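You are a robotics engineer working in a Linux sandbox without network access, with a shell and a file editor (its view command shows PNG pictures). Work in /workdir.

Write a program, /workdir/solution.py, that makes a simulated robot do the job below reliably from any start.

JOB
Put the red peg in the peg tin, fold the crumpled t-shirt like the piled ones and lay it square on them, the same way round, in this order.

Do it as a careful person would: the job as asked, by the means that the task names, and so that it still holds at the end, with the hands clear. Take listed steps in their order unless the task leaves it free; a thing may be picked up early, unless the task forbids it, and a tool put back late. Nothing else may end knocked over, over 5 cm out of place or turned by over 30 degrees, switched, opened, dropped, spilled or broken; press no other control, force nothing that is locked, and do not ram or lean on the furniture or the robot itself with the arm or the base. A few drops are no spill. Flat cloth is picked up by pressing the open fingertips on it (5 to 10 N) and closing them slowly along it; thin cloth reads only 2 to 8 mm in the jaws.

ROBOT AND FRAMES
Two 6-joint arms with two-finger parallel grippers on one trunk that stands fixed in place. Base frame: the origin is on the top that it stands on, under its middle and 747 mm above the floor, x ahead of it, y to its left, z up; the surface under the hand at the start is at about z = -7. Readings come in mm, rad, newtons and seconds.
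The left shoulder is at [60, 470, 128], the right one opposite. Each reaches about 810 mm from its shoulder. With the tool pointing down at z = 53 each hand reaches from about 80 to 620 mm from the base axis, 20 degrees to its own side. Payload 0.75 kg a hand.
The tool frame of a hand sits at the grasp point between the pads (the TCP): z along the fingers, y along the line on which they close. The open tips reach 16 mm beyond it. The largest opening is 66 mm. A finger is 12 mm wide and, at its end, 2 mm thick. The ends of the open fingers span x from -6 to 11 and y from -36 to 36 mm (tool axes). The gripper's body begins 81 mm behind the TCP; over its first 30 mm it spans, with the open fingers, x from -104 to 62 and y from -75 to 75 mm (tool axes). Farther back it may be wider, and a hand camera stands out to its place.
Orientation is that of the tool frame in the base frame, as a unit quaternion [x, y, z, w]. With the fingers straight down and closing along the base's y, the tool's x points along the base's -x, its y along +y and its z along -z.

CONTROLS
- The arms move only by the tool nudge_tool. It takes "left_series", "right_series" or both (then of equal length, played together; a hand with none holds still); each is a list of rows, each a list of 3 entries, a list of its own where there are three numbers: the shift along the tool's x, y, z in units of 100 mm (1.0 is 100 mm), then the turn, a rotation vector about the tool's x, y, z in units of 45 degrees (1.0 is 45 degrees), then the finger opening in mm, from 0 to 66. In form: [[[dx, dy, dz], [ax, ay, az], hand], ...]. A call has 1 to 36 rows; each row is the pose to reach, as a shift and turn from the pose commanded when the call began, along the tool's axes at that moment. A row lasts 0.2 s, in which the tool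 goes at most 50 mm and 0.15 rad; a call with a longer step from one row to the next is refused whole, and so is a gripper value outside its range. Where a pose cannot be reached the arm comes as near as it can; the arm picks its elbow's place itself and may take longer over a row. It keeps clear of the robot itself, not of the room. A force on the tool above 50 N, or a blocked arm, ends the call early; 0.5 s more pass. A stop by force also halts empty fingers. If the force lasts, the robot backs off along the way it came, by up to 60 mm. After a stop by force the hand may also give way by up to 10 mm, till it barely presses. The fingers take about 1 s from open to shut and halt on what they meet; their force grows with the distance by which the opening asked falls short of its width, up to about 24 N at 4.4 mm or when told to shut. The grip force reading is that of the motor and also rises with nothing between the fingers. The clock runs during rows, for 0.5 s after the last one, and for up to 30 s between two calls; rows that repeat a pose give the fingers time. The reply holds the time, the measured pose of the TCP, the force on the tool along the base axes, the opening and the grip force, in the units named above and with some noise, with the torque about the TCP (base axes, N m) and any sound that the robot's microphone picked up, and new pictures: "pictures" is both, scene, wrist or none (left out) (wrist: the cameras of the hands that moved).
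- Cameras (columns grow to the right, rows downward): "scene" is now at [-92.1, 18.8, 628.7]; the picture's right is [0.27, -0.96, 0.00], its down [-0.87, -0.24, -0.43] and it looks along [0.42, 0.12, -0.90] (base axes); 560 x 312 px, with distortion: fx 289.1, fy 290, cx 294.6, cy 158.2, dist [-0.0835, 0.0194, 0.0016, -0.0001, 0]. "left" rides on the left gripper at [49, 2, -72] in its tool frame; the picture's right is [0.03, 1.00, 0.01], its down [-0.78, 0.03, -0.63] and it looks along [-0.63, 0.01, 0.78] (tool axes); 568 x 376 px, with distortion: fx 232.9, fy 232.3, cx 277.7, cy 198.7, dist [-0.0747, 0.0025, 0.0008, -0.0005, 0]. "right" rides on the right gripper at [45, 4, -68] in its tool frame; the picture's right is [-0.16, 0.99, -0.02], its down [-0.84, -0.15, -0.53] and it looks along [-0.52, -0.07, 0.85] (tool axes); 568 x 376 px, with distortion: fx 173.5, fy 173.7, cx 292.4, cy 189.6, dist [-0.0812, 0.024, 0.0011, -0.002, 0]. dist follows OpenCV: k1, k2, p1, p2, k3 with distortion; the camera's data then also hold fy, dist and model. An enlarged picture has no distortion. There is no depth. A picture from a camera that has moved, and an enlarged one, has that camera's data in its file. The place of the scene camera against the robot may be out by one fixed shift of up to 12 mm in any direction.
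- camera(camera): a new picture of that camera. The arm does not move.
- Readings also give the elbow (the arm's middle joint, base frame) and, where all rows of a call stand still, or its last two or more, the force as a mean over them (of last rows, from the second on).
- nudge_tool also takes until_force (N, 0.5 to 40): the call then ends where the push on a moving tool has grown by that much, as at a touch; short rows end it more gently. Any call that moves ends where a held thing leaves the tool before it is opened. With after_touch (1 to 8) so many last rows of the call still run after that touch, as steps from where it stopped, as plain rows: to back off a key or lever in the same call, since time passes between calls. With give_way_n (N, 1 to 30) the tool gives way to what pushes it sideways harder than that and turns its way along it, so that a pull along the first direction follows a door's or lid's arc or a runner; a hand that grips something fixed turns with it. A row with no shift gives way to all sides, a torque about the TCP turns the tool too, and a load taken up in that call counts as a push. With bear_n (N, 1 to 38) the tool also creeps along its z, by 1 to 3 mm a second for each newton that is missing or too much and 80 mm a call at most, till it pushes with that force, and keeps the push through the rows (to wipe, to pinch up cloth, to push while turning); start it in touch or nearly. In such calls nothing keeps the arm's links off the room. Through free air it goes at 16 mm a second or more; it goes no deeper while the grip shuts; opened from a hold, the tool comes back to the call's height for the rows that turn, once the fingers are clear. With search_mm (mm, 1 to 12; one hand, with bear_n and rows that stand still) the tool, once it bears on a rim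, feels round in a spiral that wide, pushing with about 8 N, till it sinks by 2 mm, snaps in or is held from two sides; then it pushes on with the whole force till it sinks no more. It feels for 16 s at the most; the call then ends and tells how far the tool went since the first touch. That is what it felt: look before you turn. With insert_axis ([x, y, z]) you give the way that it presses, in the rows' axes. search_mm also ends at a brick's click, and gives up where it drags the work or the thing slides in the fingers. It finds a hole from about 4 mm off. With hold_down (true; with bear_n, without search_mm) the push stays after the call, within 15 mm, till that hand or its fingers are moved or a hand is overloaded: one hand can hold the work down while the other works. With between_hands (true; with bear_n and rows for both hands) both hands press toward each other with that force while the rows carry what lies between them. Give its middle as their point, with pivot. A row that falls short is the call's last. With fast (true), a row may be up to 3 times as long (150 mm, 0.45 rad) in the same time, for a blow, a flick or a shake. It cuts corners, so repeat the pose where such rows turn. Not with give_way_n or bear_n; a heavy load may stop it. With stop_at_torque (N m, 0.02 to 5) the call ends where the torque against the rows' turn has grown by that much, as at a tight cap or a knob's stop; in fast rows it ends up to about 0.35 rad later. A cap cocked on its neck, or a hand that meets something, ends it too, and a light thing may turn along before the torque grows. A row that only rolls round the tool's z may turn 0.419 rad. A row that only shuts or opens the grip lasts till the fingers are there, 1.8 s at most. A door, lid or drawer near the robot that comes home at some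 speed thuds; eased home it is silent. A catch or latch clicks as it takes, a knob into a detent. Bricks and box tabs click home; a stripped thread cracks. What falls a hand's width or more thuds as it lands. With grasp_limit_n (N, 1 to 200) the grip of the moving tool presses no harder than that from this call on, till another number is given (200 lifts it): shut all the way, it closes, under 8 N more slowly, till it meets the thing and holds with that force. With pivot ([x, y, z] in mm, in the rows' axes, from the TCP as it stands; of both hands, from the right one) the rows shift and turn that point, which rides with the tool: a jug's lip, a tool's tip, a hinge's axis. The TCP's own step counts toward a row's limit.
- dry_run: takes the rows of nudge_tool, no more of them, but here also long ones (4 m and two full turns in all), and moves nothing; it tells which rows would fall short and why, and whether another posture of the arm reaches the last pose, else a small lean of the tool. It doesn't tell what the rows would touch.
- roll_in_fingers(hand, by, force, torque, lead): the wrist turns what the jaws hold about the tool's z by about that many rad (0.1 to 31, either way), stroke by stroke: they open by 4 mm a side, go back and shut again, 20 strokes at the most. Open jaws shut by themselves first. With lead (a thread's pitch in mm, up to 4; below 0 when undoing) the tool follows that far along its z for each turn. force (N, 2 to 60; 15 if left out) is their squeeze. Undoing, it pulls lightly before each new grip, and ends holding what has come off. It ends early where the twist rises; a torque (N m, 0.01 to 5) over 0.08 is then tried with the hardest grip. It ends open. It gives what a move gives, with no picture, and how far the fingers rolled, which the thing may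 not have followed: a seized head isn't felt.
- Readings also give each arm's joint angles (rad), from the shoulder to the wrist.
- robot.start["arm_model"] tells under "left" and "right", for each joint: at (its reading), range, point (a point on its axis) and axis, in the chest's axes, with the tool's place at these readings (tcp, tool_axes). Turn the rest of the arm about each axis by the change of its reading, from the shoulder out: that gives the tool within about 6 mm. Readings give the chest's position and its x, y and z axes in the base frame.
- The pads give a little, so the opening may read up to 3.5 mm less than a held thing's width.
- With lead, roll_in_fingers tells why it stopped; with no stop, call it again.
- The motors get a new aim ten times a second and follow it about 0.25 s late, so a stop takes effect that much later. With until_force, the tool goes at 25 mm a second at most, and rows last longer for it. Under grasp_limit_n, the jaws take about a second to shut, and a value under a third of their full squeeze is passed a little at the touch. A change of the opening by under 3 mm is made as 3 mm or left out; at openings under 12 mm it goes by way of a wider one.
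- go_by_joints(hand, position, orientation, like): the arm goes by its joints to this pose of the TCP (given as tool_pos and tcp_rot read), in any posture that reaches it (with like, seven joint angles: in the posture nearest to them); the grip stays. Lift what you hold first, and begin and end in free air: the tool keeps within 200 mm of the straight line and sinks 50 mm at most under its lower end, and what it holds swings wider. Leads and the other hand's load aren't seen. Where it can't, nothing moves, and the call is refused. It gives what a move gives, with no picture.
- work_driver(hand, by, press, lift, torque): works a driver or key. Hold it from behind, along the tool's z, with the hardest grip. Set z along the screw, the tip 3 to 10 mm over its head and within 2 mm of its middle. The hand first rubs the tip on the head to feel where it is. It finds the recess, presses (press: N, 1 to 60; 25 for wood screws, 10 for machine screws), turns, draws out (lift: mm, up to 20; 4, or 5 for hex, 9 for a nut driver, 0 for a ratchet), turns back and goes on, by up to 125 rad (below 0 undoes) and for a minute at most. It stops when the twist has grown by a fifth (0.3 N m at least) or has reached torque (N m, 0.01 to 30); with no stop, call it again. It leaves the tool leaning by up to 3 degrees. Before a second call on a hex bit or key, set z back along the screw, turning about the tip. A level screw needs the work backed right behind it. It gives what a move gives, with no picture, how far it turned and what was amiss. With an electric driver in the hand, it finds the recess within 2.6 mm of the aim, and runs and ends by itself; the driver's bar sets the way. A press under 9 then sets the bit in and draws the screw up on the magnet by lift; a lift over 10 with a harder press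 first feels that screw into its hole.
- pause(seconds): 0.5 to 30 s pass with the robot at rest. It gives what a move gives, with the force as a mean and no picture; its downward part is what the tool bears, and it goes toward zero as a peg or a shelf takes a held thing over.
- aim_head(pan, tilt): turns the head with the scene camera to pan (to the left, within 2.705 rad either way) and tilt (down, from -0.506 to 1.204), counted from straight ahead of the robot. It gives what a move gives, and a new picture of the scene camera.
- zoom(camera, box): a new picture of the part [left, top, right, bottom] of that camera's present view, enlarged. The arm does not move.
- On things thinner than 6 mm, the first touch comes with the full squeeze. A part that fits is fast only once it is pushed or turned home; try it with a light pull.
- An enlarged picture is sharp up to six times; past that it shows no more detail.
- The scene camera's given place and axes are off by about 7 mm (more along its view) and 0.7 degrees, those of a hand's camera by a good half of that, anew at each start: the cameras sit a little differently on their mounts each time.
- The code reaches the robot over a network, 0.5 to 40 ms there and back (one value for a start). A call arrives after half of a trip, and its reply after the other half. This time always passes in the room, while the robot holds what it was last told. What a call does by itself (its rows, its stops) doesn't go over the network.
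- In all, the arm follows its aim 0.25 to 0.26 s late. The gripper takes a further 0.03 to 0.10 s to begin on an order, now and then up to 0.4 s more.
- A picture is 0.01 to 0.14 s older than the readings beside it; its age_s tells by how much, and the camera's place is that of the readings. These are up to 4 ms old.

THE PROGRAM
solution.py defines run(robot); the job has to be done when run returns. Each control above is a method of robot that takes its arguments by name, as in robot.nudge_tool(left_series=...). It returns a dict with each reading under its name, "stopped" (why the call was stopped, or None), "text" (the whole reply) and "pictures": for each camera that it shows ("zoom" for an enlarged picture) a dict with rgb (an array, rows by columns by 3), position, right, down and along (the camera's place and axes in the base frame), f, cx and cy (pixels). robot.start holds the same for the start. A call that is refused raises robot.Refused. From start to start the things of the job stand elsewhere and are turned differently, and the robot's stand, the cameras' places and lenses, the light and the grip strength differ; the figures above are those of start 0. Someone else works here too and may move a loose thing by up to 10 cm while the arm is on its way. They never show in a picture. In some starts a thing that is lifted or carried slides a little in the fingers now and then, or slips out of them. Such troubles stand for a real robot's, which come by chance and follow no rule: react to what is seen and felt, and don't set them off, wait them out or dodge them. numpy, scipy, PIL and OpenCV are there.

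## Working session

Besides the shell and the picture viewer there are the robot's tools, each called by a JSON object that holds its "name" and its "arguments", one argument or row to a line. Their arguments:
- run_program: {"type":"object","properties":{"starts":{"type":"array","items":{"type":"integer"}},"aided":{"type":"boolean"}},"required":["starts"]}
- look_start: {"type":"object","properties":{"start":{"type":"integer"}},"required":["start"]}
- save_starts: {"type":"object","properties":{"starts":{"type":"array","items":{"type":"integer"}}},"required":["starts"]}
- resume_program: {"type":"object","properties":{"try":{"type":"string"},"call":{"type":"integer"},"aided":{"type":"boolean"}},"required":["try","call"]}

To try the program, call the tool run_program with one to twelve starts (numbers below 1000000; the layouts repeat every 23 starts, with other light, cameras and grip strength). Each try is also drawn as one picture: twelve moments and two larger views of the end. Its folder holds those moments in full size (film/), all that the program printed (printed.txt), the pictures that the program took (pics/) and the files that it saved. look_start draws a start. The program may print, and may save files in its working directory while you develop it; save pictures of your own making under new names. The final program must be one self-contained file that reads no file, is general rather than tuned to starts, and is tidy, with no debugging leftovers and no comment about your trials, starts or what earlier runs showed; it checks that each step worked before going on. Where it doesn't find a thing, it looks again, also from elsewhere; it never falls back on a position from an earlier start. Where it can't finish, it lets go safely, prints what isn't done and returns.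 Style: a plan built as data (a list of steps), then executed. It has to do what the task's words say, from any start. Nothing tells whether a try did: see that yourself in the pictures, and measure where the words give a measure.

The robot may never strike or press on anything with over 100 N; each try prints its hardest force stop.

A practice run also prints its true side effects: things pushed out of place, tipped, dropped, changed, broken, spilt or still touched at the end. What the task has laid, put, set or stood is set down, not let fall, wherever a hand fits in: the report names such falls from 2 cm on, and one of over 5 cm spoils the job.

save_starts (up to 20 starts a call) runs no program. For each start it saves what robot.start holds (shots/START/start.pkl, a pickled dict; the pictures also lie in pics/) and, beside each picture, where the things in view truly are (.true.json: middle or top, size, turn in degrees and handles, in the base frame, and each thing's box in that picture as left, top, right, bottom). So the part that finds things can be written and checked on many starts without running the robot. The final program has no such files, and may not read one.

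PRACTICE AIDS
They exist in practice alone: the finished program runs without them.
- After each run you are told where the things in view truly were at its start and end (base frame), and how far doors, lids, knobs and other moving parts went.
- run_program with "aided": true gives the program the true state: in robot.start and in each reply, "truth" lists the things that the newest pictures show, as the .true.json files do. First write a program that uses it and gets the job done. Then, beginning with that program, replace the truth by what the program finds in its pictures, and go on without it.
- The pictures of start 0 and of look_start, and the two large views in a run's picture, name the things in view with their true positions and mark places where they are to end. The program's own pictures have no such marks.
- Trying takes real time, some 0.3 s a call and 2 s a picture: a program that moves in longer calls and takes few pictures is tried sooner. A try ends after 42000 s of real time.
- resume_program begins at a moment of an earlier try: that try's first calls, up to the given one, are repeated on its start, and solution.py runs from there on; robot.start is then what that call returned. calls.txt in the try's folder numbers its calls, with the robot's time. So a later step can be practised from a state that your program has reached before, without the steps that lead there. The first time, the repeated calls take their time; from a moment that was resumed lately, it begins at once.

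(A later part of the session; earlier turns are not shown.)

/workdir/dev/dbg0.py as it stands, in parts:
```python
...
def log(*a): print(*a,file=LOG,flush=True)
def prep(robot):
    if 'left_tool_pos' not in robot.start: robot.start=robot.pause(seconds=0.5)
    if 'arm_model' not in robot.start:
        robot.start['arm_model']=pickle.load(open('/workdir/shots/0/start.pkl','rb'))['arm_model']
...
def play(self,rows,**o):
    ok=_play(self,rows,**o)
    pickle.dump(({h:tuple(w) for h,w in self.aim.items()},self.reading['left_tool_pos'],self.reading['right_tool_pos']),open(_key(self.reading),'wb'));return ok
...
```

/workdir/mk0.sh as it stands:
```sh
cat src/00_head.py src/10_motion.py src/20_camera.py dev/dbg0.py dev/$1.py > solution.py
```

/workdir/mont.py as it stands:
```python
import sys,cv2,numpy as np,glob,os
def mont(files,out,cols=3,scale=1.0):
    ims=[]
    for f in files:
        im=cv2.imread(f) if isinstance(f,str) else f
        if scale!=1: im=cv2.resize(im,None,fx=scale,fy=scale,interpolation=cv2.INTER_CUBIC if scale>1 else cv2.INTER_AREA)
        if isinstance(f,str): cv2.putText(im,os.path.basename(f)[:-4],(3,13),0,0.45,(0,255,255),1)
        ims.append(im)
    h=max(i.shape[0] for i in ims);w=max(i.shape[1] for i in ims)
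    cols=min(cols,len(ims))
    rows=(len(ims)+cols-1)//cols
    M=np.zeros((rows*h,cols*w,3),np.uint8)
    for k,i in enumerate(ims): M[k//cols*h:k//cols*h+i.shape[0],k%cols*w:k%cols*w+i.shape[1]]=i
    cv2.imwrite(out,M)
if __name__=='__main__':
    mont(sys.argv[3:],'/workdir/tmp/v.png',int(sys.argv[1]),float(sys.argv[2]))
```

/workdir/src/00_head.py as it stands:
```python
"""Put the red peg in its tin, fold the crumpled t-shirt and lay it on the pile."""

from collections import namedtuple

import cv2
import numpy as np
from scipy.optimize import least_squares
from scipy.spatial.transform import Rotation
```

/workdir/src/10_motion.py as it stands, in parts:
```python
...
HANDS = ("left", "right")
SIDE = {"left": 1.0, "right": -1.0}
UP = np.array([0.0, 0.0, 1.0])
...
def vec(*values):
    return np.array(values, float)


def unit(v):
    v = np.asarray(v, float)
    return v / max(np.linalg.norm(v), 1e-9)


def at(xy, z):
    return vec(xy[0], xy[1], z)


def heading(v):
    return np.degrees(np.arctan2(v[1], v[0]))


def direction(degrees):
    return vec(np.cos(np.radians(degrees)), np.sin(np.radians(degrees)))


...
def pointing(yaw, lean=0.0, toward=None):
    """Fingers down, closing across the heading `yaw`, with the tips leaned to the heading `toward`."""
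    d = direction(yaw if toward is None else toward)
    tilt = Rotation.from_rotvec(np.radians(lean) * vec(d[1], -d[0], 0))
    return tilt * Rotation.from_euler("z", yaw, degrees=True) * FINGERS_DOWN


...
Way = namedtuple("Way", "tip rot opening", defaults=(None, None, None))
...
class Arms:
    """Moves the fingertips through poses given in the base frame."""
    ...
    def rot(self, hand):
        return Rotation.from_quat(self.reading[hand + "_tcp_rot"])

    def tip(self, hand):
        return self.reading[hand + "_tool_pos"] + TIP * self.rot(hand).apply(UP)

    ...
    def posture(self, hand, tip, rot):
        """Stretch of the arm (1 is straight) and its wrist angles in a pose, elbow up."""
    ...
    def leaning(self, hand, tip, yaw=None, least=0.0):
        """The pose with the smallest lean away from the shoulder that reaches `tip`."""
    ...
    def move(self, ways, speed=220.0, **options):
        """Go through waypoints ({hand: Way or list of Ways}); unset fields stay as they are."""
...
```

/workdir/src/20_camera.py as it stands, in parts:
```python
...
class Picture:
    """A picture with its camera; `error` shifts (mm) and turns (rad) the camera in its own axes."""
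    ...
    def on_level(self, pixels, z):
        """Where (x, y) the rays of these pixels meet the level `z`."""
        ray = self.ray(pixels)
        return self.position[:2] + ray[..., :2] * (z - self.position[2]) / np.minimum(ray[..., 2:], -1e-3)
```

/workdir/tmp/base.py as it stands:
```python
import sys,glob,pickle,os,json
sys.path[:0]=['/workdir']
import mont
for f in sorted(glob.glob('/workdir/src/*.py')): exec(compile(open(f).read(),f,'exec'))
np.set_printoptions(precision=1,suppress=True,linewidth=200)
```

View /workdir/tmp/v.png

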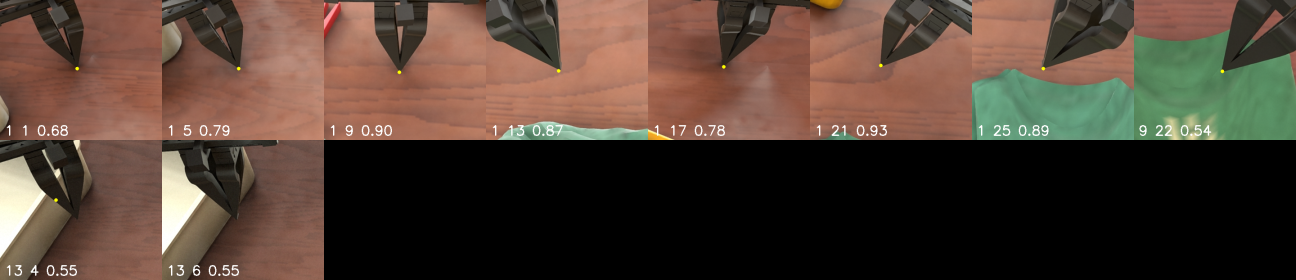

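```bash
cd /workdir; cat > tmp/c3.py <<'EOF'
exec(open('tmp/base.py').read())
ALL=pickle.load(open('tmp/sight.pkl','rb'))
SH={h:vec(60,470*SIDE[h],128) for h in HANDS}
tab={}
for s,D in ALL.items():
    shots,views,tr,W=pickle.load(open(f'runs/036_start{s}/log.pkl','rb'))
    T={t['name']:t for t in tr if 'centre' in t}
    tz=T['red peg']['centre'][2]-T['red peg']['size'][2]/2
    def res(x,raw=False):
        out=[]
        for h,tag,P,R,pic,uv,sc in D:
            p=Picture(pic,x[:6]*[1,1,1,.001,.001,.001]);Q=P+SIDE[h]*x[6:9]
            out.append(p.on_level(uv,Q[2])-Q[:2])
        if raw: return np.array(out)
        return np.r_[np.ravel(out)/2,x[:3]/10,x[3:6]/12,x[6:9]/3]
    x=least_squares(res,np.zeros(9),loss='soft_l1').x
    e=res(x,1)
    for d,q in zip(D,e): tab.setdefault((d[0],d[1],*np.round(d[2][:2]/20).astype(int)*20),[]).append(q)
    p=Picture(views[4],x[:6]*[1,1,1,.001,.001,.001]);f=p.rgb.astype(float)
    m=(f[...,0]>2.2*f[...,1])&(f[...,0]>120)
    n,l,st,c=cv2.connectedComponentsWithStats(m.astype(np.uint8));k=1+st[1:,4].argmax() if n>1 else 0
    print(s,x,'rms',np.sqrt(np.median(e**2,0))*1.48,'peg',p.on_level(c[k],tz+10)-T['red peg']['centre'][:2],'touch-tz',[(d[0][0],int(np.linalg.norm(d[2][:2]-SH[d[0]][:2])),round(d[2][2]-tz)) for d in D if d[1]=='touch'][::2])
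    if s in(1,16): print(np.c_[[d[2] for d in D],e].round().astype(int).tolist())
EOF
python3 tmp/c3.py
```

```text
1 [ 4.4 -1.4  6.7 -2.5  6.9 -4.  -3.2 -0.2 -0.4] rms [2.  2.8] peg [-3.7 -1.1] touch-tz [('l', 512, 1), ('l', 407, 2), ('l', 518, 4), ('r', 482, 0), ('r', 265, 14)]
[[518, 253, 89, 1, 1], [523, 251, -1, -1, -3], [520, 251, 77, 0, 2], [523, 250, -1, -1, 2], [403, 254, 82, 5, -2], [403, 250, 0, 0, -3], [397, 253, 86, -1, 2], [403, 250, 6, -1, 1], [232, -15, 92, 1, 0], [232, -19, 2, -1, -3], [232, -14, 77, 0, 1], [233, -18, 3, -2, 2], [198, 203, 85, 4, -5], [197, 203, 85, -1, 0], [497, -281, 88, 5, 1], [502, -278, -2, -4, 3], [497, -280, 82, 2, -2], [503, -279, -2, -1, -2], [228, 18, 95, 1, 0], [228, 20, 95, -1, -3], [201, -246, 92, 3, 5], [203, -246, 12, 1, 1], [199, -251, 89, -2, -1], [206, -246, 14, -3, -1], [105, -199, 91, 2, 2], [104, -198, 91, -3, 0]]
2 [-3.   4.4  5.1  0.6 -8.7 -6.7  0.3  2.5 -1.2] rms [1.5 2.4] peg [-26.5   2. ] touch-tz [('l', 513, 1), ('l', 411, 5), ('l', 522, 5), ('r', 482, 1)]
3 [ 8.  -9.5  0.8  3.5  3.7  6.8  1.7  0.3 -0.7] rms [1.3 2.7] peg [-4.   1.3] touch-tz [('l', 514, 3), ('l', 408, 13), ('l', 523, 3), ('r', 480, 6), ('r', 519, 8)]
4 [ 10.8   5.9  -8.9   6.6 -16.3   8.2   4.2   3.1   0.2] rms [2.4 2.2] peg [-6.3 -7.5] touch-tz [('l', 512, 2), ('l', 404, 13), ('l', 515, -1), ('r', 484, 4), ('r', 520, 5)]
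9 [ -0.2   1.4  -2.6   6.  -13.2  -2.9   2.    2.1  -0.9] rms [1.6 2.6] peg [ 0.4 -7.4] touch-tz [('l', 513, 1), ('l', 409, 4), ('l', 522, 2), ('r', 482, 1)]
13 [ 6.7  1.1  2.3 15.1  6.2 -2.2 -0.4 -0.2 -0.1] rms [1.2 3.2] peg [-1.3 -1.9] touch-tz [('l', 512, 25), ('l', 407, 7), ('l', 522, 8), ('r', 483, 1)]
16 [ 5.3 -2.   9.3  1.6 -2.3 -6.   6.6 -0.5  1. ] rms [1.8 2.8] peg [8.9 5.8] touch-tz [('l', 512, -1), ('l', 409, 8), ('l', 521, -2), ('r', 480, 3), ('r', 519, 11), ('r', 262, 11)]
[[518, 252, 87, 1, -3], [523, 249, -2, 1, -1], [518, 250, 77, -1, 2], [522, 249, -2, -1, 3], [404, 251, 85, 4, -2], [405, 250, 6, 2, -2], [398, 253, 84, 1, 1], [402, 250, 6, -1, 2], [226, -20, 88, 1, -1], [229, -24, -4, -1, -1], [229, -21, 82, 0, 4], [230, -23, -4, -2, 4], [200, 197, 92, 2, -4], [201, 198, 92, -1, 0], [495, -281, 88, 1, 1], [501, -278, 1, 0, 2], [497, -280, 78, -1, -2], [501, -277, 1, -1, -2], [230, 15, 90, -1, 4], [231, 21, 10, -1, 2], [231, 17, 76, -1, -1], [231, 21, 10, -1, -2], [199, -249, 89, 3, 1], [200, -248, 9, 1, 0], [195, -253, 88, -1, -1], [201, -248, 15, -2, -2], [103, -202, 93, 3, 2], [101, -202, 92, 0, 0]]
17 [ 2.3 -5.5 15.6  3.5 10.9  1.4 -6.  -0.   0.3] rms [1.5 3.1] peg [-14.6 -12.2] touch-tz [('l', 513, 2), ('l', 407, 4), ('l', 515, 10), ('r', 479, 1), ('r', 520, 4)]
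18 [  0.7   4.6  -5.9  -5.3 -16.5 -18.4  -0.7   0.   -0.9] rms [1.2 2.7] peg [ 2.3 -1.1] touch-tz [('l', 512, 5), ('l', 407, 16), ('l', 519, 5), ('r', 481, 7), ('r', 522, 10)]
19 [-8.9 -2.8  0.7  0.5 13.7 -0.5 -3.2 -0.6  0.3] rms [1.3 2.9] peg [-2.2  1.5] touch-tz [('l', 512, 2), ('l', 408, 12), ('r', 481, 3)]
21 [ -2.4  -0.7 -10.8   1.7  -2.8   9.3   1.2   2.6  -1.2] rms [1.6 2.8] peg [-10.    1.4] touch-tz [('l', 512, 2), ('l', 407, 12), ('l', 520, 3), ('r', 482, 3), ('r', 264, 17)]
```

```bash
cd /workdir; cat > dev/e12.py <<'EOF'
def run(robot):
    prep(robot);A=Arms(robot)
    T={t['name']:t for t in robot.start['truth'] if 'centre' in t};tz=T['red peg']['centre'][2]-T['red peg']['size'][2]/2
    A.move({h:A.leaning(h,(250,SIDE[h]*560,300))._replace(opening=30) for h in HANDS})
    pts={'left':[(520,200,0),(350,230,0),(250,-20,0)],'right':[(520,-10,None),(250,-20,0),(330,230,None),(330,-350,0)]}
    for h in HANDS:
        for x,y,l in pts[h]:
            R=A.leaning(h,(x,y,90),yaw=0 if l==0 else None).rot
            A.move({h:Way(vec(x,y,120),R)}) if l==0 else A.move({h:Way(vec(x,y,90),R)})
            A.move({h:Way(vec(x,y,tz+21),R)});L=[];f0=A.reading[h+'_contact_force'][2]
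            for z in np.arange(18,-40,-3):
                A.move({h:Way(vec(x,y,tz+z))});f=A.reading[h+'_contact_force'][2];L.append((int(z),round(float(A.tip(h)[2]-tz)),round(f)))
                if f>f0+22: break
            log(h,x,y,*[f'{a}/{b}/{c}' for a,b,c in L])
            for n in (4,7):
                A.move({h:[Way(vec(x,y,tz+60)),Way(vec(x,y,tz+14))]});L=[]
                a=A.aim[h];A.play([{h:a}]*10,bear_n=n,insert_axis=a.rot.inv().apply(-UP).tolist());z1=A.tip(h)[2]-tz;f1=A.reading[h+'_contact_force'][2]
                txt=[l for l in A.reading['text'].split('\n') if not l.startswith(('left','right_','right j','chest','head','t:'))]
                A.play([{h:a}]*10,bear_n=n,insert_axis=a.rot.inv().apply(-UP).tolist())
                log('    bear',n,round(z1,1),f1,round(A.tip(h)[2]-tz,1),A.reading[h+'_contact_force'][2],txt if x==520 else '')
                A.aim[h]=a._replace(tip=at(a.tip,A.tip(h)[2]-6))
            A.move({h:Way(vec(x,y,90))})
        A.move({h:[A.leaning(h,(250,SIDE[h]*560,300))]})
EOF
sh mk0.sh e12
```

```text
(no output)
```

{"name": "run_program", "arguments": {
  "starts": [0,21],
  "aided": true
}}

```text
start 0: the program ran to its end; ended at 204 s after 169 calls; force stops 0; side effects: none; picture: runs/037_start0/film.png
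truly, at the start (base frame, mm): red peg middle [97.0, -36.0, 1.0], turned 22.0 degrees; peg tin top [259.0, -184.0, -3.0], turned -94.0 degrees; green t-shirt middle [123.0, 217.0, 18.0], its own corners (two of the hem, then the upper outer ends) [[137.0, 205.0, -6.0], [124.0, 270.0, -6.0], [116.0, 312.0, -2.0], [160.0, 126.0, -6.0]], the middle of its top edge [161.0, 325.0, -6.0], 24% lying open; blue peg middle [279.0, -161.0, 5.0], turned -94.0 degrees; peg tin middle [259.0, -184.0, 10.0], turned -94.0 degrees; washing basket middle [462.0, 547.0, 30.0], turned 11.0 degrees; folded green t-shirt middle [36.0, -235.0, 24.0], turned -93.0 degrees; folded green t-shirt middle [47.0, -231.0, 3.0], turned -95.0 degrees
truly, at the end (base frame, mm): red peg middle [97.0, -36.0, 1.0], turned 22.0 degrees; peg tin top [259.0, -184.0, -3.0], turned -94.0 degrees; green t-shirt middle [123.0, 217.0, 18.0], its own corners (two of the hem, then the upper outer ends) [[137.0, 205.0, -6.0], [124.0, 270.0, -6.0], [116.0, 312.0, -2.0], [160.0, 126.0, -6.0]], the middle of its top edge [161.0, 325.0, -6.0], 24% lying open; washing basket middle [462.0, 547.0, 30.0], turned 11.0 degrees

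start 21: the program ran to its end; ended at 198 s after 161 calls; force stops 0; side effects: none; picture: runs/037_start21/film.png
truly, at the start (base frame, mm): red peg middle [114.0, -77.0, 2.0], turned -22.0 degrees; peg tin top [322.0, -197.0, -2.0], turned -95.0 degrees; green t-shirt middle [169.0, 140.0, 20.0], its own corners (two of the hem, then the upper outer ends) [[188.0, 140.0, -4.0], [136.0, 182.0, -4.0], [103.0, 209.0, 0.0], [256.0, 93.0, -5.0]], the middle of its top edge [129.0, 248.0, -4.0], 24% lying open; blue peg middle [342.0, -172.0, 6.0], turned -95.0 degrees; peg tin middle [322.0, -197.0, 12.0], turned -95.0 degrees; folded green t-shirt middle [12.0, -225.0, 26.0], turned -82.0 degrees; folded green t-shirt middle [24.0, -217.0, 5.0], turned -85.0 degrees; washing basket middle [365.0, 543.0, 30.0], turned 35.0 degrees
truly, at the end (base frame, mm): red peg middle [114.0, -77.0, 2.0], turned -22.0 degrees; peg tin top [322.0, -197.0, -2.0], turned -95.0 degrees; green t-shirt middle [169.0, 140.0, 21.0], its own corners (two of the hem, then the upper outer ends) [[188.0, 140.0, -4.0], [136.0, 182.0, -4.0], [103.0, 209.0, 0.0], [256.0, 93.0, -5.0]], the middle of its top edge [129.0, 248.0, -4.0], 24% lying open; washing basket middle [365.0, 543.0, 30.0], turned 35.0 degrees
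```

```bash
cd /workdir; cat runs/037_start*/log.txt
```

```text
left 520 200 18/23/4 15/20/3 12/17/3 9/15/4 6/11/3 3/8/4 0/6/4 -3/2/3 -6/0/4 -9/0/10 -12/0/13 -15/0/15 -18/0/19 -21/0/20 -24/0/23 -27/0/25 -30/0/31
    bear 4 -0.2 10.7 -0.2 7.3 []
    bear 7 -0.4 12.1 -0.4 9.5 []
left 350 230 18/22/3 15/18/4 12/15/4 9/11/3 6/8/4 3/6/5 0/3/4 -3/0/5 -6/0/10 -9/0/18 -12/0/23 -15/0/30
    bear 4 -0.1 11.4 -0.1 7.1 
    bear 7 -0.3 12.7 -0.3 11.2 
left 250 -20 18/19/3 15/18/4 12/15/3 9/13/4 6/10/3 3/7/4 0/4/3 -3/1/3 -6/-1/6 -9/-1/10 -12/-1/14 -15/-1/17 -18/0/19 -21/0/22 -24/0/26
    bear 4 -0.4 10.4 -0.4 7.2 
    bear 7 -0.5 12.8 -0.5 9.3 
right 520 -10 18/24/4 15/21/4 12/19/4 9/15/4 6/11/2 3/10/4 0/7/4 -3/6/6 -6/6/10 -9/6/10 -12/6/12 -15/6/14 -18/6/15 -21/6/18 -24/6/19 -27/6/20 -30/6/21 -33/6/23 -36/6/24 -39/6/27
    bear 4 6.1 7.8 6.1 6.5 []
    bear 7 6.0 10.1 6.0 10.0 []
right 250 -20 18/17/4 15/14/4 12/10/2 9/8/4 6/5/3 3/2/5 0/2/8 -3/2/12 -6/2/16 -9/2/20 -12/2/22 -15/2/27
    bear 4 1.7 8.1 1.7 7.6 
    bear 7 1.9 11.3 1.9 9.9 
right 330 230 18/20/3 15/17/4 12/14/4 9/10/4 6/10/6 3/10/7 0/10/7 -3/10/10 -6/10/10 -9/10/10 -12/10/10 -15/10/13 -18/10/15 -21/10/16 -24/10/16 -27/10/17 -30/10/17 -33/10/18 -36/10/20 -39/10/22
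    bear 4 9.7 6.7 9.7 7.8 
    bear 7 9.7 10.0 9.7 10.1 
right 330 -350 18/11/4 15/8/3 12/5/4 9/2/4 6/1/10 3/1/20 0/1/30
    bear 4 0.9 7.1 0.8 8.1 
    bear 7 0.9 13.6 1.0 9.9 
left 520 200 18/23/3 15/20/3 12/17/3 9/14/3 6/11/3 3/8/4 0/5/3 -3/2/3 -6/1/5 -9/1/9 -12/1/12 -15/1/17 -18/1/18 -21/1/21 -24/0/23 -27/0/28
    bear 4 0.6 8.9 0.6 7.4 []
    bear 7 0.6 11.1 0.6 9.5 []
left 350 230 18/20/3 15/17/3 12/14/4 9/10/4 6/8/3 3/5/3 0/1/5 -3/1/12 -6/1/18 -9/1/22 -12/1/28
    bear 4 0.7 10.5 0.7 8.3 
    bear 7 0.8 11.4 0.8 10.5 
left 250 -20 18/21/2 15/18/4 12/16/4 9/12/4 6/9/4 3/6/3 0/4/5 -3/3/8 -6/3/11 -9/3/15 -12/3/18 -15/3/20 -18/3/23 -21/3/25 -24/4/30
    bear 4 3.7 9.2 3.7 7.6 
    bear 7 3.6 12.2 3.6 10.0 
right 520 -10 18/24/4 15/21/4 12/18/3 9/13/3 6/11/4 3/8/4 0/7/5 -3/7/9 -6/7/13 -9/7/15 -12/7/18 -15/7/20 -18/7/22 -21/6/25 -24/7/28
    bear 4 6.9 8.8 6.9 6.9 []
    bear 7 6.7 10.1 6.8 10.5 []
right 250 -20 18/20/4 15/16/3 12/14/3 9/11/3 6/8/3 3/4/4 0/3/5 -3/3/7 -6/3/12 -9/3/17 -12/3/19 -15/3/24 -18/3/27
    bear 4 3.0 8.8 3.0 7.2 
    bear 7 2.8 11.6 2.9 11.6 
right 330 230 18/19/2 15/16/4 12/13/3 9/13/5 6/13/8 3/13/11 0/13/11 -3/13/13 -6/13/14 -9/13/15 -12/13/17 -15/14/19 -18/14/20 -21/14/20 -24/14/23 -27/13/23 -30/14/25
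    bear 4 13.6 6.8 13.5 7.1 
    bear 7 13.8 9.0 13.7 9.4 
right 330 -350 18/12/4 15/9/4 12/7/3 9/4/3 6/1/5 3/1/12 0/1/22 -3/0/32
    bear 4 0.7 2.6 0.7 8.3 
    bear 7 0.6 12.7 0.7 9.8 
```

```bash
cd /workdir; cat > tmp/c3.py <<'EOF'
exec(open('tmp/base.py').read())
ALL=pickle.load(open('tmp/sight.pkl','rb'))
SH={h:vec(60,470*SIDE[h],128) for h in HANDS}
for model in ('none','shift','swing','swing+rad'):
  E=[];PE=[];X=[]
  for s,D in ALL.items():
    shots,views,tr,W=pickle.load(open(f'runs/036_start{s}/log.pkl','rb'))
    T={t['name']:t for t in tr if 'centre' in t}
    tz=T['red peg']['centre'][2]-T['red peg']['size'][2]/2
    def res(x,raw=False):
        out=[]
        for h,tag,P,R,pic,uv,sc in D:
            p=Picture(pic,x[:6]*[1,1,1,.001,.001,.001]);a=x[6:8] if h=='left' else x[8:10];Q=P.copy();d=at(P-SH[h],0)
            if model=='shift': Q[:2]+=a
            if 'swing' in model: Q+=a[0]*np.cross(UP,d)/500
            if 'rad' in model: Q+=a[1]*unit(d)
            out.append(p.on_level(uv,Q[2])-Q[:2])
        if raw: return np.array(out)
        return np.r_[np.ravel(out)/2,x[:3]/10,x[3:6]/12,x[6:]/4]
    x=least_squares(res,np.zeros(10),loss='soft_l1').x;X.append(x[6:])
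    e=res(x,1);E.append(e)
    p=Picture(views[4],x[:6]*[1,1,1,.001,.001,.001]);f=cv2.GaussianBlur(p.rgb.min(2),(0,0),2).astype(float)
    Q=p.on_level(np.stack(np.meshgrid(np.arange(560),np.arange(312)),-1),tz+16)-T['red peg']['centre'][:2]
    f[np.linalg.norm(Q,axis=2)>25]=0;q=Q[np.unravel_index(f.argmax(),f.shape)];a=T['red peg']['yaw'];PE.append([q@direction(a),q@direction(a+90)])
  E=np.vstack(E);E=E[np.abs(E).max(1)<15];print(model,E.std(0),np.abs(E).mean(0).round(2).tolist(),np.std(X,0),'\n  peg',np.round(PE).astype(int).tolist())
class R0: start=pickle.load(open('shots/0/start.pkl','rb'))
A=Arms(R0)
for h,L in {'left':[(520,200),(500,170),(400,90),(380,60),(230,-20),(200,200)],'right':[(500,-200),(400,-90),(360,-60),(230,20),(110,-200),(200,40)]}.items():
    for p in L:
        d=vec(*p)-[-92,0];a=heading(d);l=max(0,54-np.degrees(np.arctan2(np.linalg.norm(d),520)));print(h,p,round(l),np.round(A.posture(h,at(p,110),pointing(a,l,a+180)),2).tolist())
EOF
python3 tmp/c3.py
```

```text
none [2.7 2.6] [1.94, 2.14] [0. 0. 0. 0.] 
  peg [[7, 5], [-4, 3], [-1, 6], [-2, -3], [7, 0], [6, 6], [-3, 3], [-6, 0], [8, -1], [3, -5], [8, 1]]
shift [1.6 2.2] [1.26, 1.92] [3.8 1.5 3.3 1.3] 
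  peg [[6, 5], [-3, 2], [-1, 6], [0, -4], [7, 0], [6, 6], [-4, 4], [-2, -2], [9, -1], [2, -5], [7, 0]]
swing [1.5 2.4] [1.22, 2.03] [4.2 0.  3.5 0. ] 
  peg [[8, 4], [-5, 3], [-2, 6], [1, -4], [8, 1], [7, 5], [-6, 0], [-4, 3], [8, -1], [2, -5], [9, 1]]
swing+rad [1.5 2.2] [1.24, 1.91] [3.8 1.8 3.4 1.1] 
  peg [[8, 4], [-2, 2], [-2, 6], [2, -2], [6, 1], [4, 5], [-6, 2], [-5, 2], [8, 0], [2, -6], [6, 1]]
left (520, 200) 3 [0.95, -0.04, 1.63, -0.83]
left (500, 170) 4 [0.95, -0.06, 1.66, -0.86]
left (400, 90) 10 [0.93, -0.14, 1.65, -0.96]
left (380, 60) 12 [0.95, -0.17, 1.71, -0.98]
left (230, -20) 22 [0.96, -0.34, 1.81, -1.09]
left (200, 200) 20 [0.59, -0.36, 1.23, -1.32]
right (500, -200) 4 [0.93, 0.05, 1.58, 0.86]
right (400, -90) 10 [0.93, 0.14, 1.65, 0.97]
right (360, -60) 13 [0.93, 0.19, 1.67, 1.0]
right (230, 20) 22 [0.96, 0.34, 1.81, 1.09]
right (110, -200) 25 [0.49, 0.49, 1.07, 1.61]
right (200, 40) 24 [0.99, 0.38, 1.91, 1.11]
```

```bash
cd /workdir; cat > tmp/v1.py <<'EOF'
exec(open('tmp/base.py').read())
ims=[]
for s in [1,2,3,4,9,13,16,17,18,19,21]:
    shots,views,tr,W=pickle.load(open(f'runs/036_start{s}/log.pkl','rb'))
    ims+=[cv2.resize(v['rgb'][:,:,::-1],(560,312)) for v in (views[0],views[5],W[0][2],W[2][2])]
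mont.mont(ims,'tmp/v.png',8,0.4)
EOF
python3 tmp/v1.py
```

```text
(no output)
```

View /workdir/tmp/v.png

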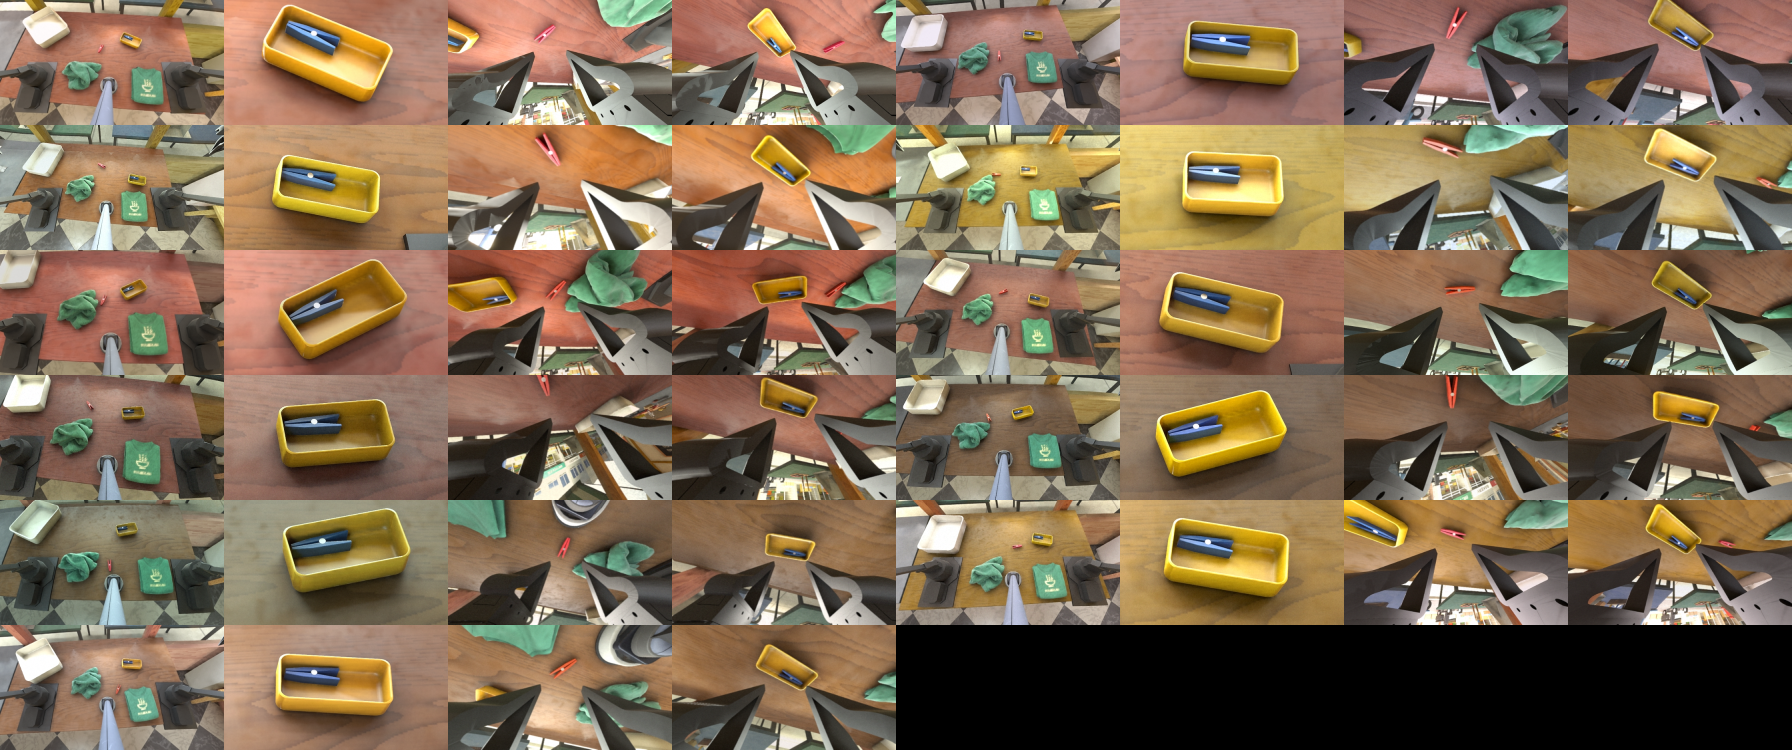

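```bash
cd /workdir
ls runs | head -20 | tr '\n' ' '; for r in 005 006 007 008 009; do echo "## $r"; sed -n '/^def run/,$p' runs/${r}_start0/solution.py; done; cat runs/009_start0/printed.txt | cut -c1-200 | tail -24; ls runs/00[5-9]_start0/pics/*.png
```

```text
002_start1 004_start0 005_start0 006_start0 007_start0 008_start0 009_start0 010_start0 011_start0 012_start0 012_start5 012_start7 013_start0 014_start0 014_start12 014_start19 014_start20 014_start5 014_start6 014_start7 ## 005
def run(robot):
    b=Bot(robot)
    b.call('aim_head',pan=0.1,tilt=1.05)
    b.move(left=((175,120,150),pointing(-70),50),right=((300,-350,250),pointing(30)));b.say('above')
    b.pic();b.pic(cam='left')
    b.pinch('left',(172,120,0),pointing(-70),45)
    b.pic();b.pic(cam='left')
    b.move(left=((200,120,150),));b.say('lift');b.pic()
    b.move(left=((300,120,350),pointing(-60,45,-60)));b.say('lift');b.pic()
    b.move(left=((400,100,560),pointing(-50,80,-50)));b.say('lift');b.pic()
    b.call('aim_head',pan=0.2,tilt=0.55);b.say()
    b.call('pause',seconds=2);b.say()
    b.pic([180,0,400,160]);b.pic([180,140,400,300])
## 006
def run(robot):
    b=Bot(robot)
    b.move(left=[((400,60,420),pointing(-50,65,-50)),((330,160,250),pointing(-50,30,-50)),((260,280,120),pointing(-50,0,-50))]);b.say('laid')
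    b.call('aim_head',pan=0.2,tilt=1.0);b.say()
    b.pic([130,60,430,227])
## 007
def run(robot):
    b=Bot(robot)
    b.move(left=((400,80,600),pointing(10,85,10)),right=((230,-90,170),pointing(50,80,50),66));b.say('turned')
    b.pic();b.pic(cam='right')
    b.call('pause',seconds=0.5);b.say()
    p=V(*b.shirt()['own_corners'][2])+V(0,0,5)
    R=pointing(50,80,50);z=R.apply([0,0,1])
    b.move(right=(p-70*z,R));b.say('pre');b.pic(cam='right');b.pic()
    p=V(*b.shirt()['own_corners'][2])+V(0,0,5)
    b.move(right=(p+5*z,R),speed=120);b.say('at');b.pic(cam='right')
    b.move(right=(None,None,0));b.say('shut');b.pic(cam='right')
    b.move(left=((400,190,480),pointing(-50,70,-50)),right=((400,-190,480),pointing(50,70,50)));b.say('spread');b.pic();b.pic([180,30,480,250])
## 008
def run(robot):
    b=Bot(robot)
    b.move(left=((400,80,590),pointing(-15,85,-15)),right=((230,-90,170),pointing(50,80,50),66));b.say('turned')
    p=V(*b.shirt()['own_corners'][2])+V(0,0,5)
    R=pointing(50,80,50);z=R.apply([0,0,1])
    b.move(right=(p-70*z,R));b.say('pre');b.pic(cam='right');b.pic([230,170,410,290])
    p=V(*b.shirt()['own_corners'][2])+V(0,0,10)
    b.move(right=(p+5*z,R),speed=120);b.say('at');b.pic(cam='right')
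    b.move(right=(None,None,0));b.say('shut');b.pic(cam='right')
    b.move(left=inplane('left',(400,190,450),60),right=inplane('right',(400,-190,450),60));b.say('spread');b.pic();b.pic([180,30,480,250])
## 009
def run(robot):
    b=Bot(robot)
    R=pointing(50,80,50);z=R.apply([0,0,1]);y=R.apply([0,1,0])
    p=V(349,85,146)-18*y+8*z
    b.move(right=[(p-40*z-V(0,0,30),R),(p-V(0,0,25),R),(p+V(0,0,22),R)]);b.say('at');b.pic(cam='right')
    b.move(right=(None,None,0));b.say('shut');b.pic(cam='right')
    b.move(left=inplane('left',(400,190,450),60),right=inplane('right',(400,-190,450),60));b.say('spread');b.pic();b.pic([180,30,480,250])
#1 t=29.6 real=14 at stop=None
     left [403.3  78.5 591.3] err [0.  0.1 0. ] [0. 0. 0.] F [0.2, 3.6, -1.8] open 4.1 23.7
     right [372.3  80.5 147.8] err [  4.4   1.  -18.8] [-1.3  0.8 -0.2] F [0.2, 0.2, -5.6] open 66.0 0.0
     shirt [[478, 100, 306], [389, 21, 156], [345, 91, 146], [421, 72, 574]] [437.0, 118.0, 368.0] 0.11 617.0
#3 t=35.2 real=74 shut stop=None
     left [403.3  78.4 591.3] err [0. 0. 0.] [ 0.  -0.   0.2] F [0.0, 3.4, -1.8] open 4.1 24.5
     right [373.   80.3 148.7] err [  5.1   0.8 -17.9] [-1.1  1.2 -0.4] F [-0.1, -1.2, 0.2] open 1.2 1.6
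     shirt [[478, 95, 305], [363, 37, 156], [350, 86, 149], [421, 72, 574]] [440.0, 115.0, 368.0] 0.11 617.0
#5 t=37.9 real=110 spread stop=None
     left [401.6 187.7 448.8] err [ 1.6 -2.3 -1.2] [ 0.1 -0.1  0.1] F [5.0, -6.4, 6.8] open 4.1 24.4
     right [ 404.7 -189.1  435.8] err [  4.7   0.9 -14.2] [ 0.   1.1 -0.2] F [-0.2, 1.1, -5.5] open 1.4 1.5
     shirt [[395, 176, 155], [402, -120, 136], [397, -191, 439], [407, 183, 429]] [388.0, 17.0, 339.0] 0.16 471.0
runs/005_start0/pics/000_left.png
runs/005_start0/pics/000_right.png
runs/005_start0/pics/000_scene.png
runs/005_start0/pics/001_scene.png
runs/005_start0/pics/003_scene.png
runs/005_start0/pics/004_left.png
runs/005_start0/pics/009_scene.png
runs/005_start0/pics/010_left.png
runs/005_start0/pics/012_scene.png
runs/005_start0/pics/014_scene.png
runs/005_start0/pics/016_scene.png
runs/005_start0/pics/017_scene.png
runs/005_start0/pics/019_zoom.png
runs/005_start0/pics/020_zoom.png
runs/006_start0/pics/019_scene.png
runs/006_start0/pics/021_scene.png
runs/006_start0/pics/022_zoom.png
runs/007_start0/pics/020_scene.png
runs/007_start0/pics/022_scene.png
runs/007_start0/pics/023_right.png
runs/007_start0/pics/026_right.png
runs/007_start0/pics/027_scene.png
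runs/007_start0/pics/029_right.png
runs/007_start0/pics/031_right.png
runs/007_start0/pics/034_scene.png
runs/007_start0/pics/035_zoom.png
runs/008_start0/pics/020_scene.png
runs/008_start0/pics/023_right.png
runs/008_start0/pics/024_zoom.png
runs/008_start0/pics/027_right.png
runs/008_start0/pics/029_right.png
runs/008_start0/pics/031_scene.png
runs/008_start0/pics/032_zoom.png
runs/009_start0/pics/025_right.png
runs/009_start0/pics/028_right.png
runs/009_start0/pics/030_scene.png
runs/009_start0/pics/031_zoom.png
```

```bash
cd /workdir; python3 - <<'EOF'
exec(open('tmp/base.py').read())
for s in (1,2):
    shots,views,tr,W=pickle.load(open(f'runs/036_start{s}/log.pkl','rb'))
    cv2.imwrite(f'tmp/h{s}.png',views[2]['rgb'][:,:,::-1]);cv2.imwrite(f'tmp/p{s}.png',views[3]['rgb'][:,:,::-1])
EOF
python3 mont.py 3 0.85 tmp/h1.png tmp/h2.png tmp/p1.png runs/005_start0/pics/017_scene.png runs/005_start0/pics/020_zoom.png runs/008_start0/pics/024_zoom.png runs/007_start0/pics/023_right.png runs/009_start0/pics/025_right.png runs/009_start0/pics/031_zoom.png
```

```text
(no output)
```

View /workdir/tmp/v.png

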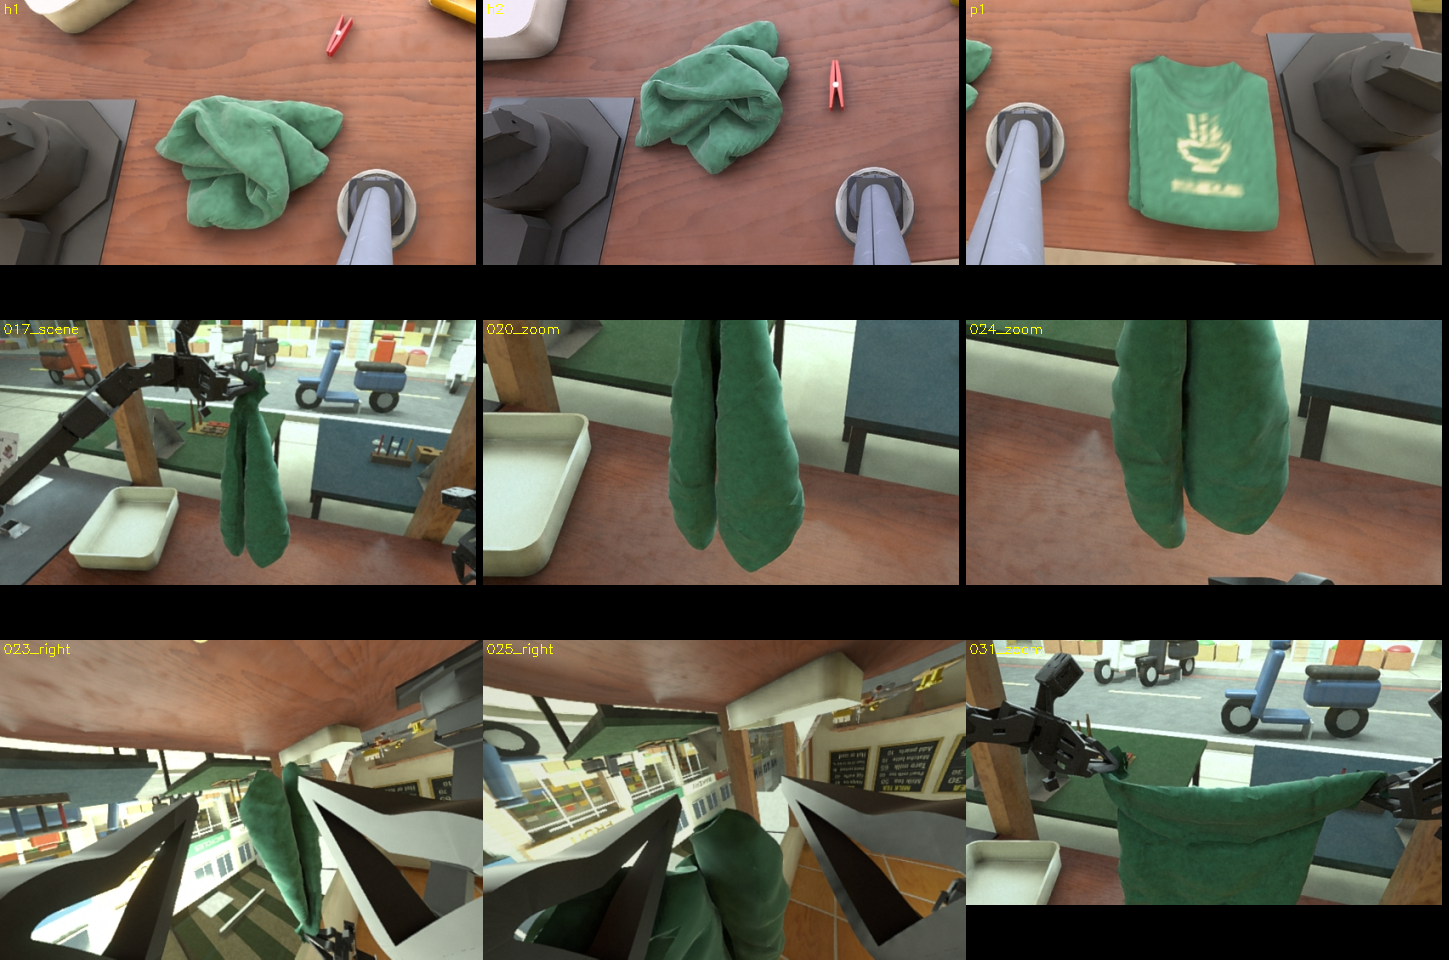

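```bash
cd /workdir; cat > tmp/v2.py <<'EOF'
exec(open('tmp/base.py').read())
S={}
for s in sorted(map(int,os.listdir('shots'))):
    p=pickle.load(open(f'shots/{s}/start.pkl','rb'))['pictures']['scene'];P=Picture(p)
    T={t['name']:t for t in json.load(open(f'shots/{s}/pics/000_scene.true.json'))['things'] if 'centre' in t}
    L=np.log(p['rgb']+8.);gr=L[...,1]-L[...,0];gb=L[...,1]-L[...,2]
    xy=P.on_level(np.stack(np.meshgrid(np.arange(560),np.arange(312)),-1),15)
    def near(c,r): return np.linalg.norm(xy-c[:2],axis=2)<r
    tb=(xy[...,0]>100)&(xy[...,0]<550)&(np.abs(xy[...,1])<300)
    for n,m,q in [('shirt10',near(T['green t-shirt']['centre'],55),10),('shirt50',near(T['green t-shirt']['centre'],55),50),('table',tb,50),('post',near([-30,0],25),50),('plate',near([100,420],35),70)]:
        if m.any(): S.setdefault(n,[]).append([np.percentile(gr[m],q),np.percentile(gb[m],q),np.percentile(p['rgb'][...,1][m],q)/100])
    t=S['table'][-1]
    if 'red peg' in T: S.setdefault('peg-table',[]).append([np.percentile(gr[near(T['red peg']['centre'],50)],5)-t[0],0,0])
    if 'peg tin' in T: S.setdefault('tin-table',[]).append([np.percentile(gb[near(T['peg tin']['centre'],100)],q)-t[1] for q in (50,80,95)])
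for n,v in S.items(): print(n,[np.round(np.percentile(np.array(v)[:,k],[0,10,50,90,100]),2).tolist() for k in range(3)])
ims=[]
for s in [1,2,3,4,9,13,16,18,19]:
    shots,views,tr,W=pickle.load(open(f'runs/036_start{s}/log.pkl','rb'))
    L=np.log(cv2.GaussianBlur(views[1]['rgb'].astype('f'),(0,0),0.8)+8.);gr=L[...,0]-L[...,1];gb=L[...,1]-L[...,2]
    ims+=[cv2.cvtColor(np.clip(100+150*(f-np.median(f)),0,255).astype('uint8')[:,60:500],8) for f in (gr,gb)]
mont.mont(ims,'tmp/v.png',6,0.6)
EOF
python3 tmp/v2.py
```

```text
shirt10 [[0.25, 0.31, 0.36, 0.47, 0.51], [0.12, 0.15, 0.21, 0.28, 0.38], [0.61, 0.67, 0.91, 1.06, 1.36]]
shirt50 [[0.3, 0.37, 0.42, 0.53, 0.6], [0.15, 0.19, 0.25, 0.31, 0.42], [1.0, 1.14, 1.43, 1.69, 1.98]]
table [[-0.39, -0.35, -0.22, -0.14, -0.05], [0.01, 0.08, 0.21, 0.43, 0.57], [0.82, 1.06, 1.25, 1.55, 1.76]]
post [[-0.02, 0.01, 0.06, 0.11, 0.18], [-0.23, -0.16, -0.05, 0.04, 0.14], [0.77, 1.27, 1.64, 2.28, 2.55]]
plate [[-0.1, -0.05, 0.0, 0.06, 0.11], [-0.04, 0.0, 0.07, 0.15, 0.21], [0.5, 0.56, 0.74, 0.96, 1.15]]
peg-table [[-0.85, -0.74, -0.47, -0.34, -0.22], [0.0, 0.0, 0.0, 0.0, 0.0], [0.0, 0.0, 0.0, 0.0, 0.0]]
tin-table [[0.01, 0.03, 0.07, 0.15, 0.18], [0.32, 0.45, 0.65, 0.95, 1.47], [0.72, 0.89, 1.29, 1.9, 2.43]]
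```

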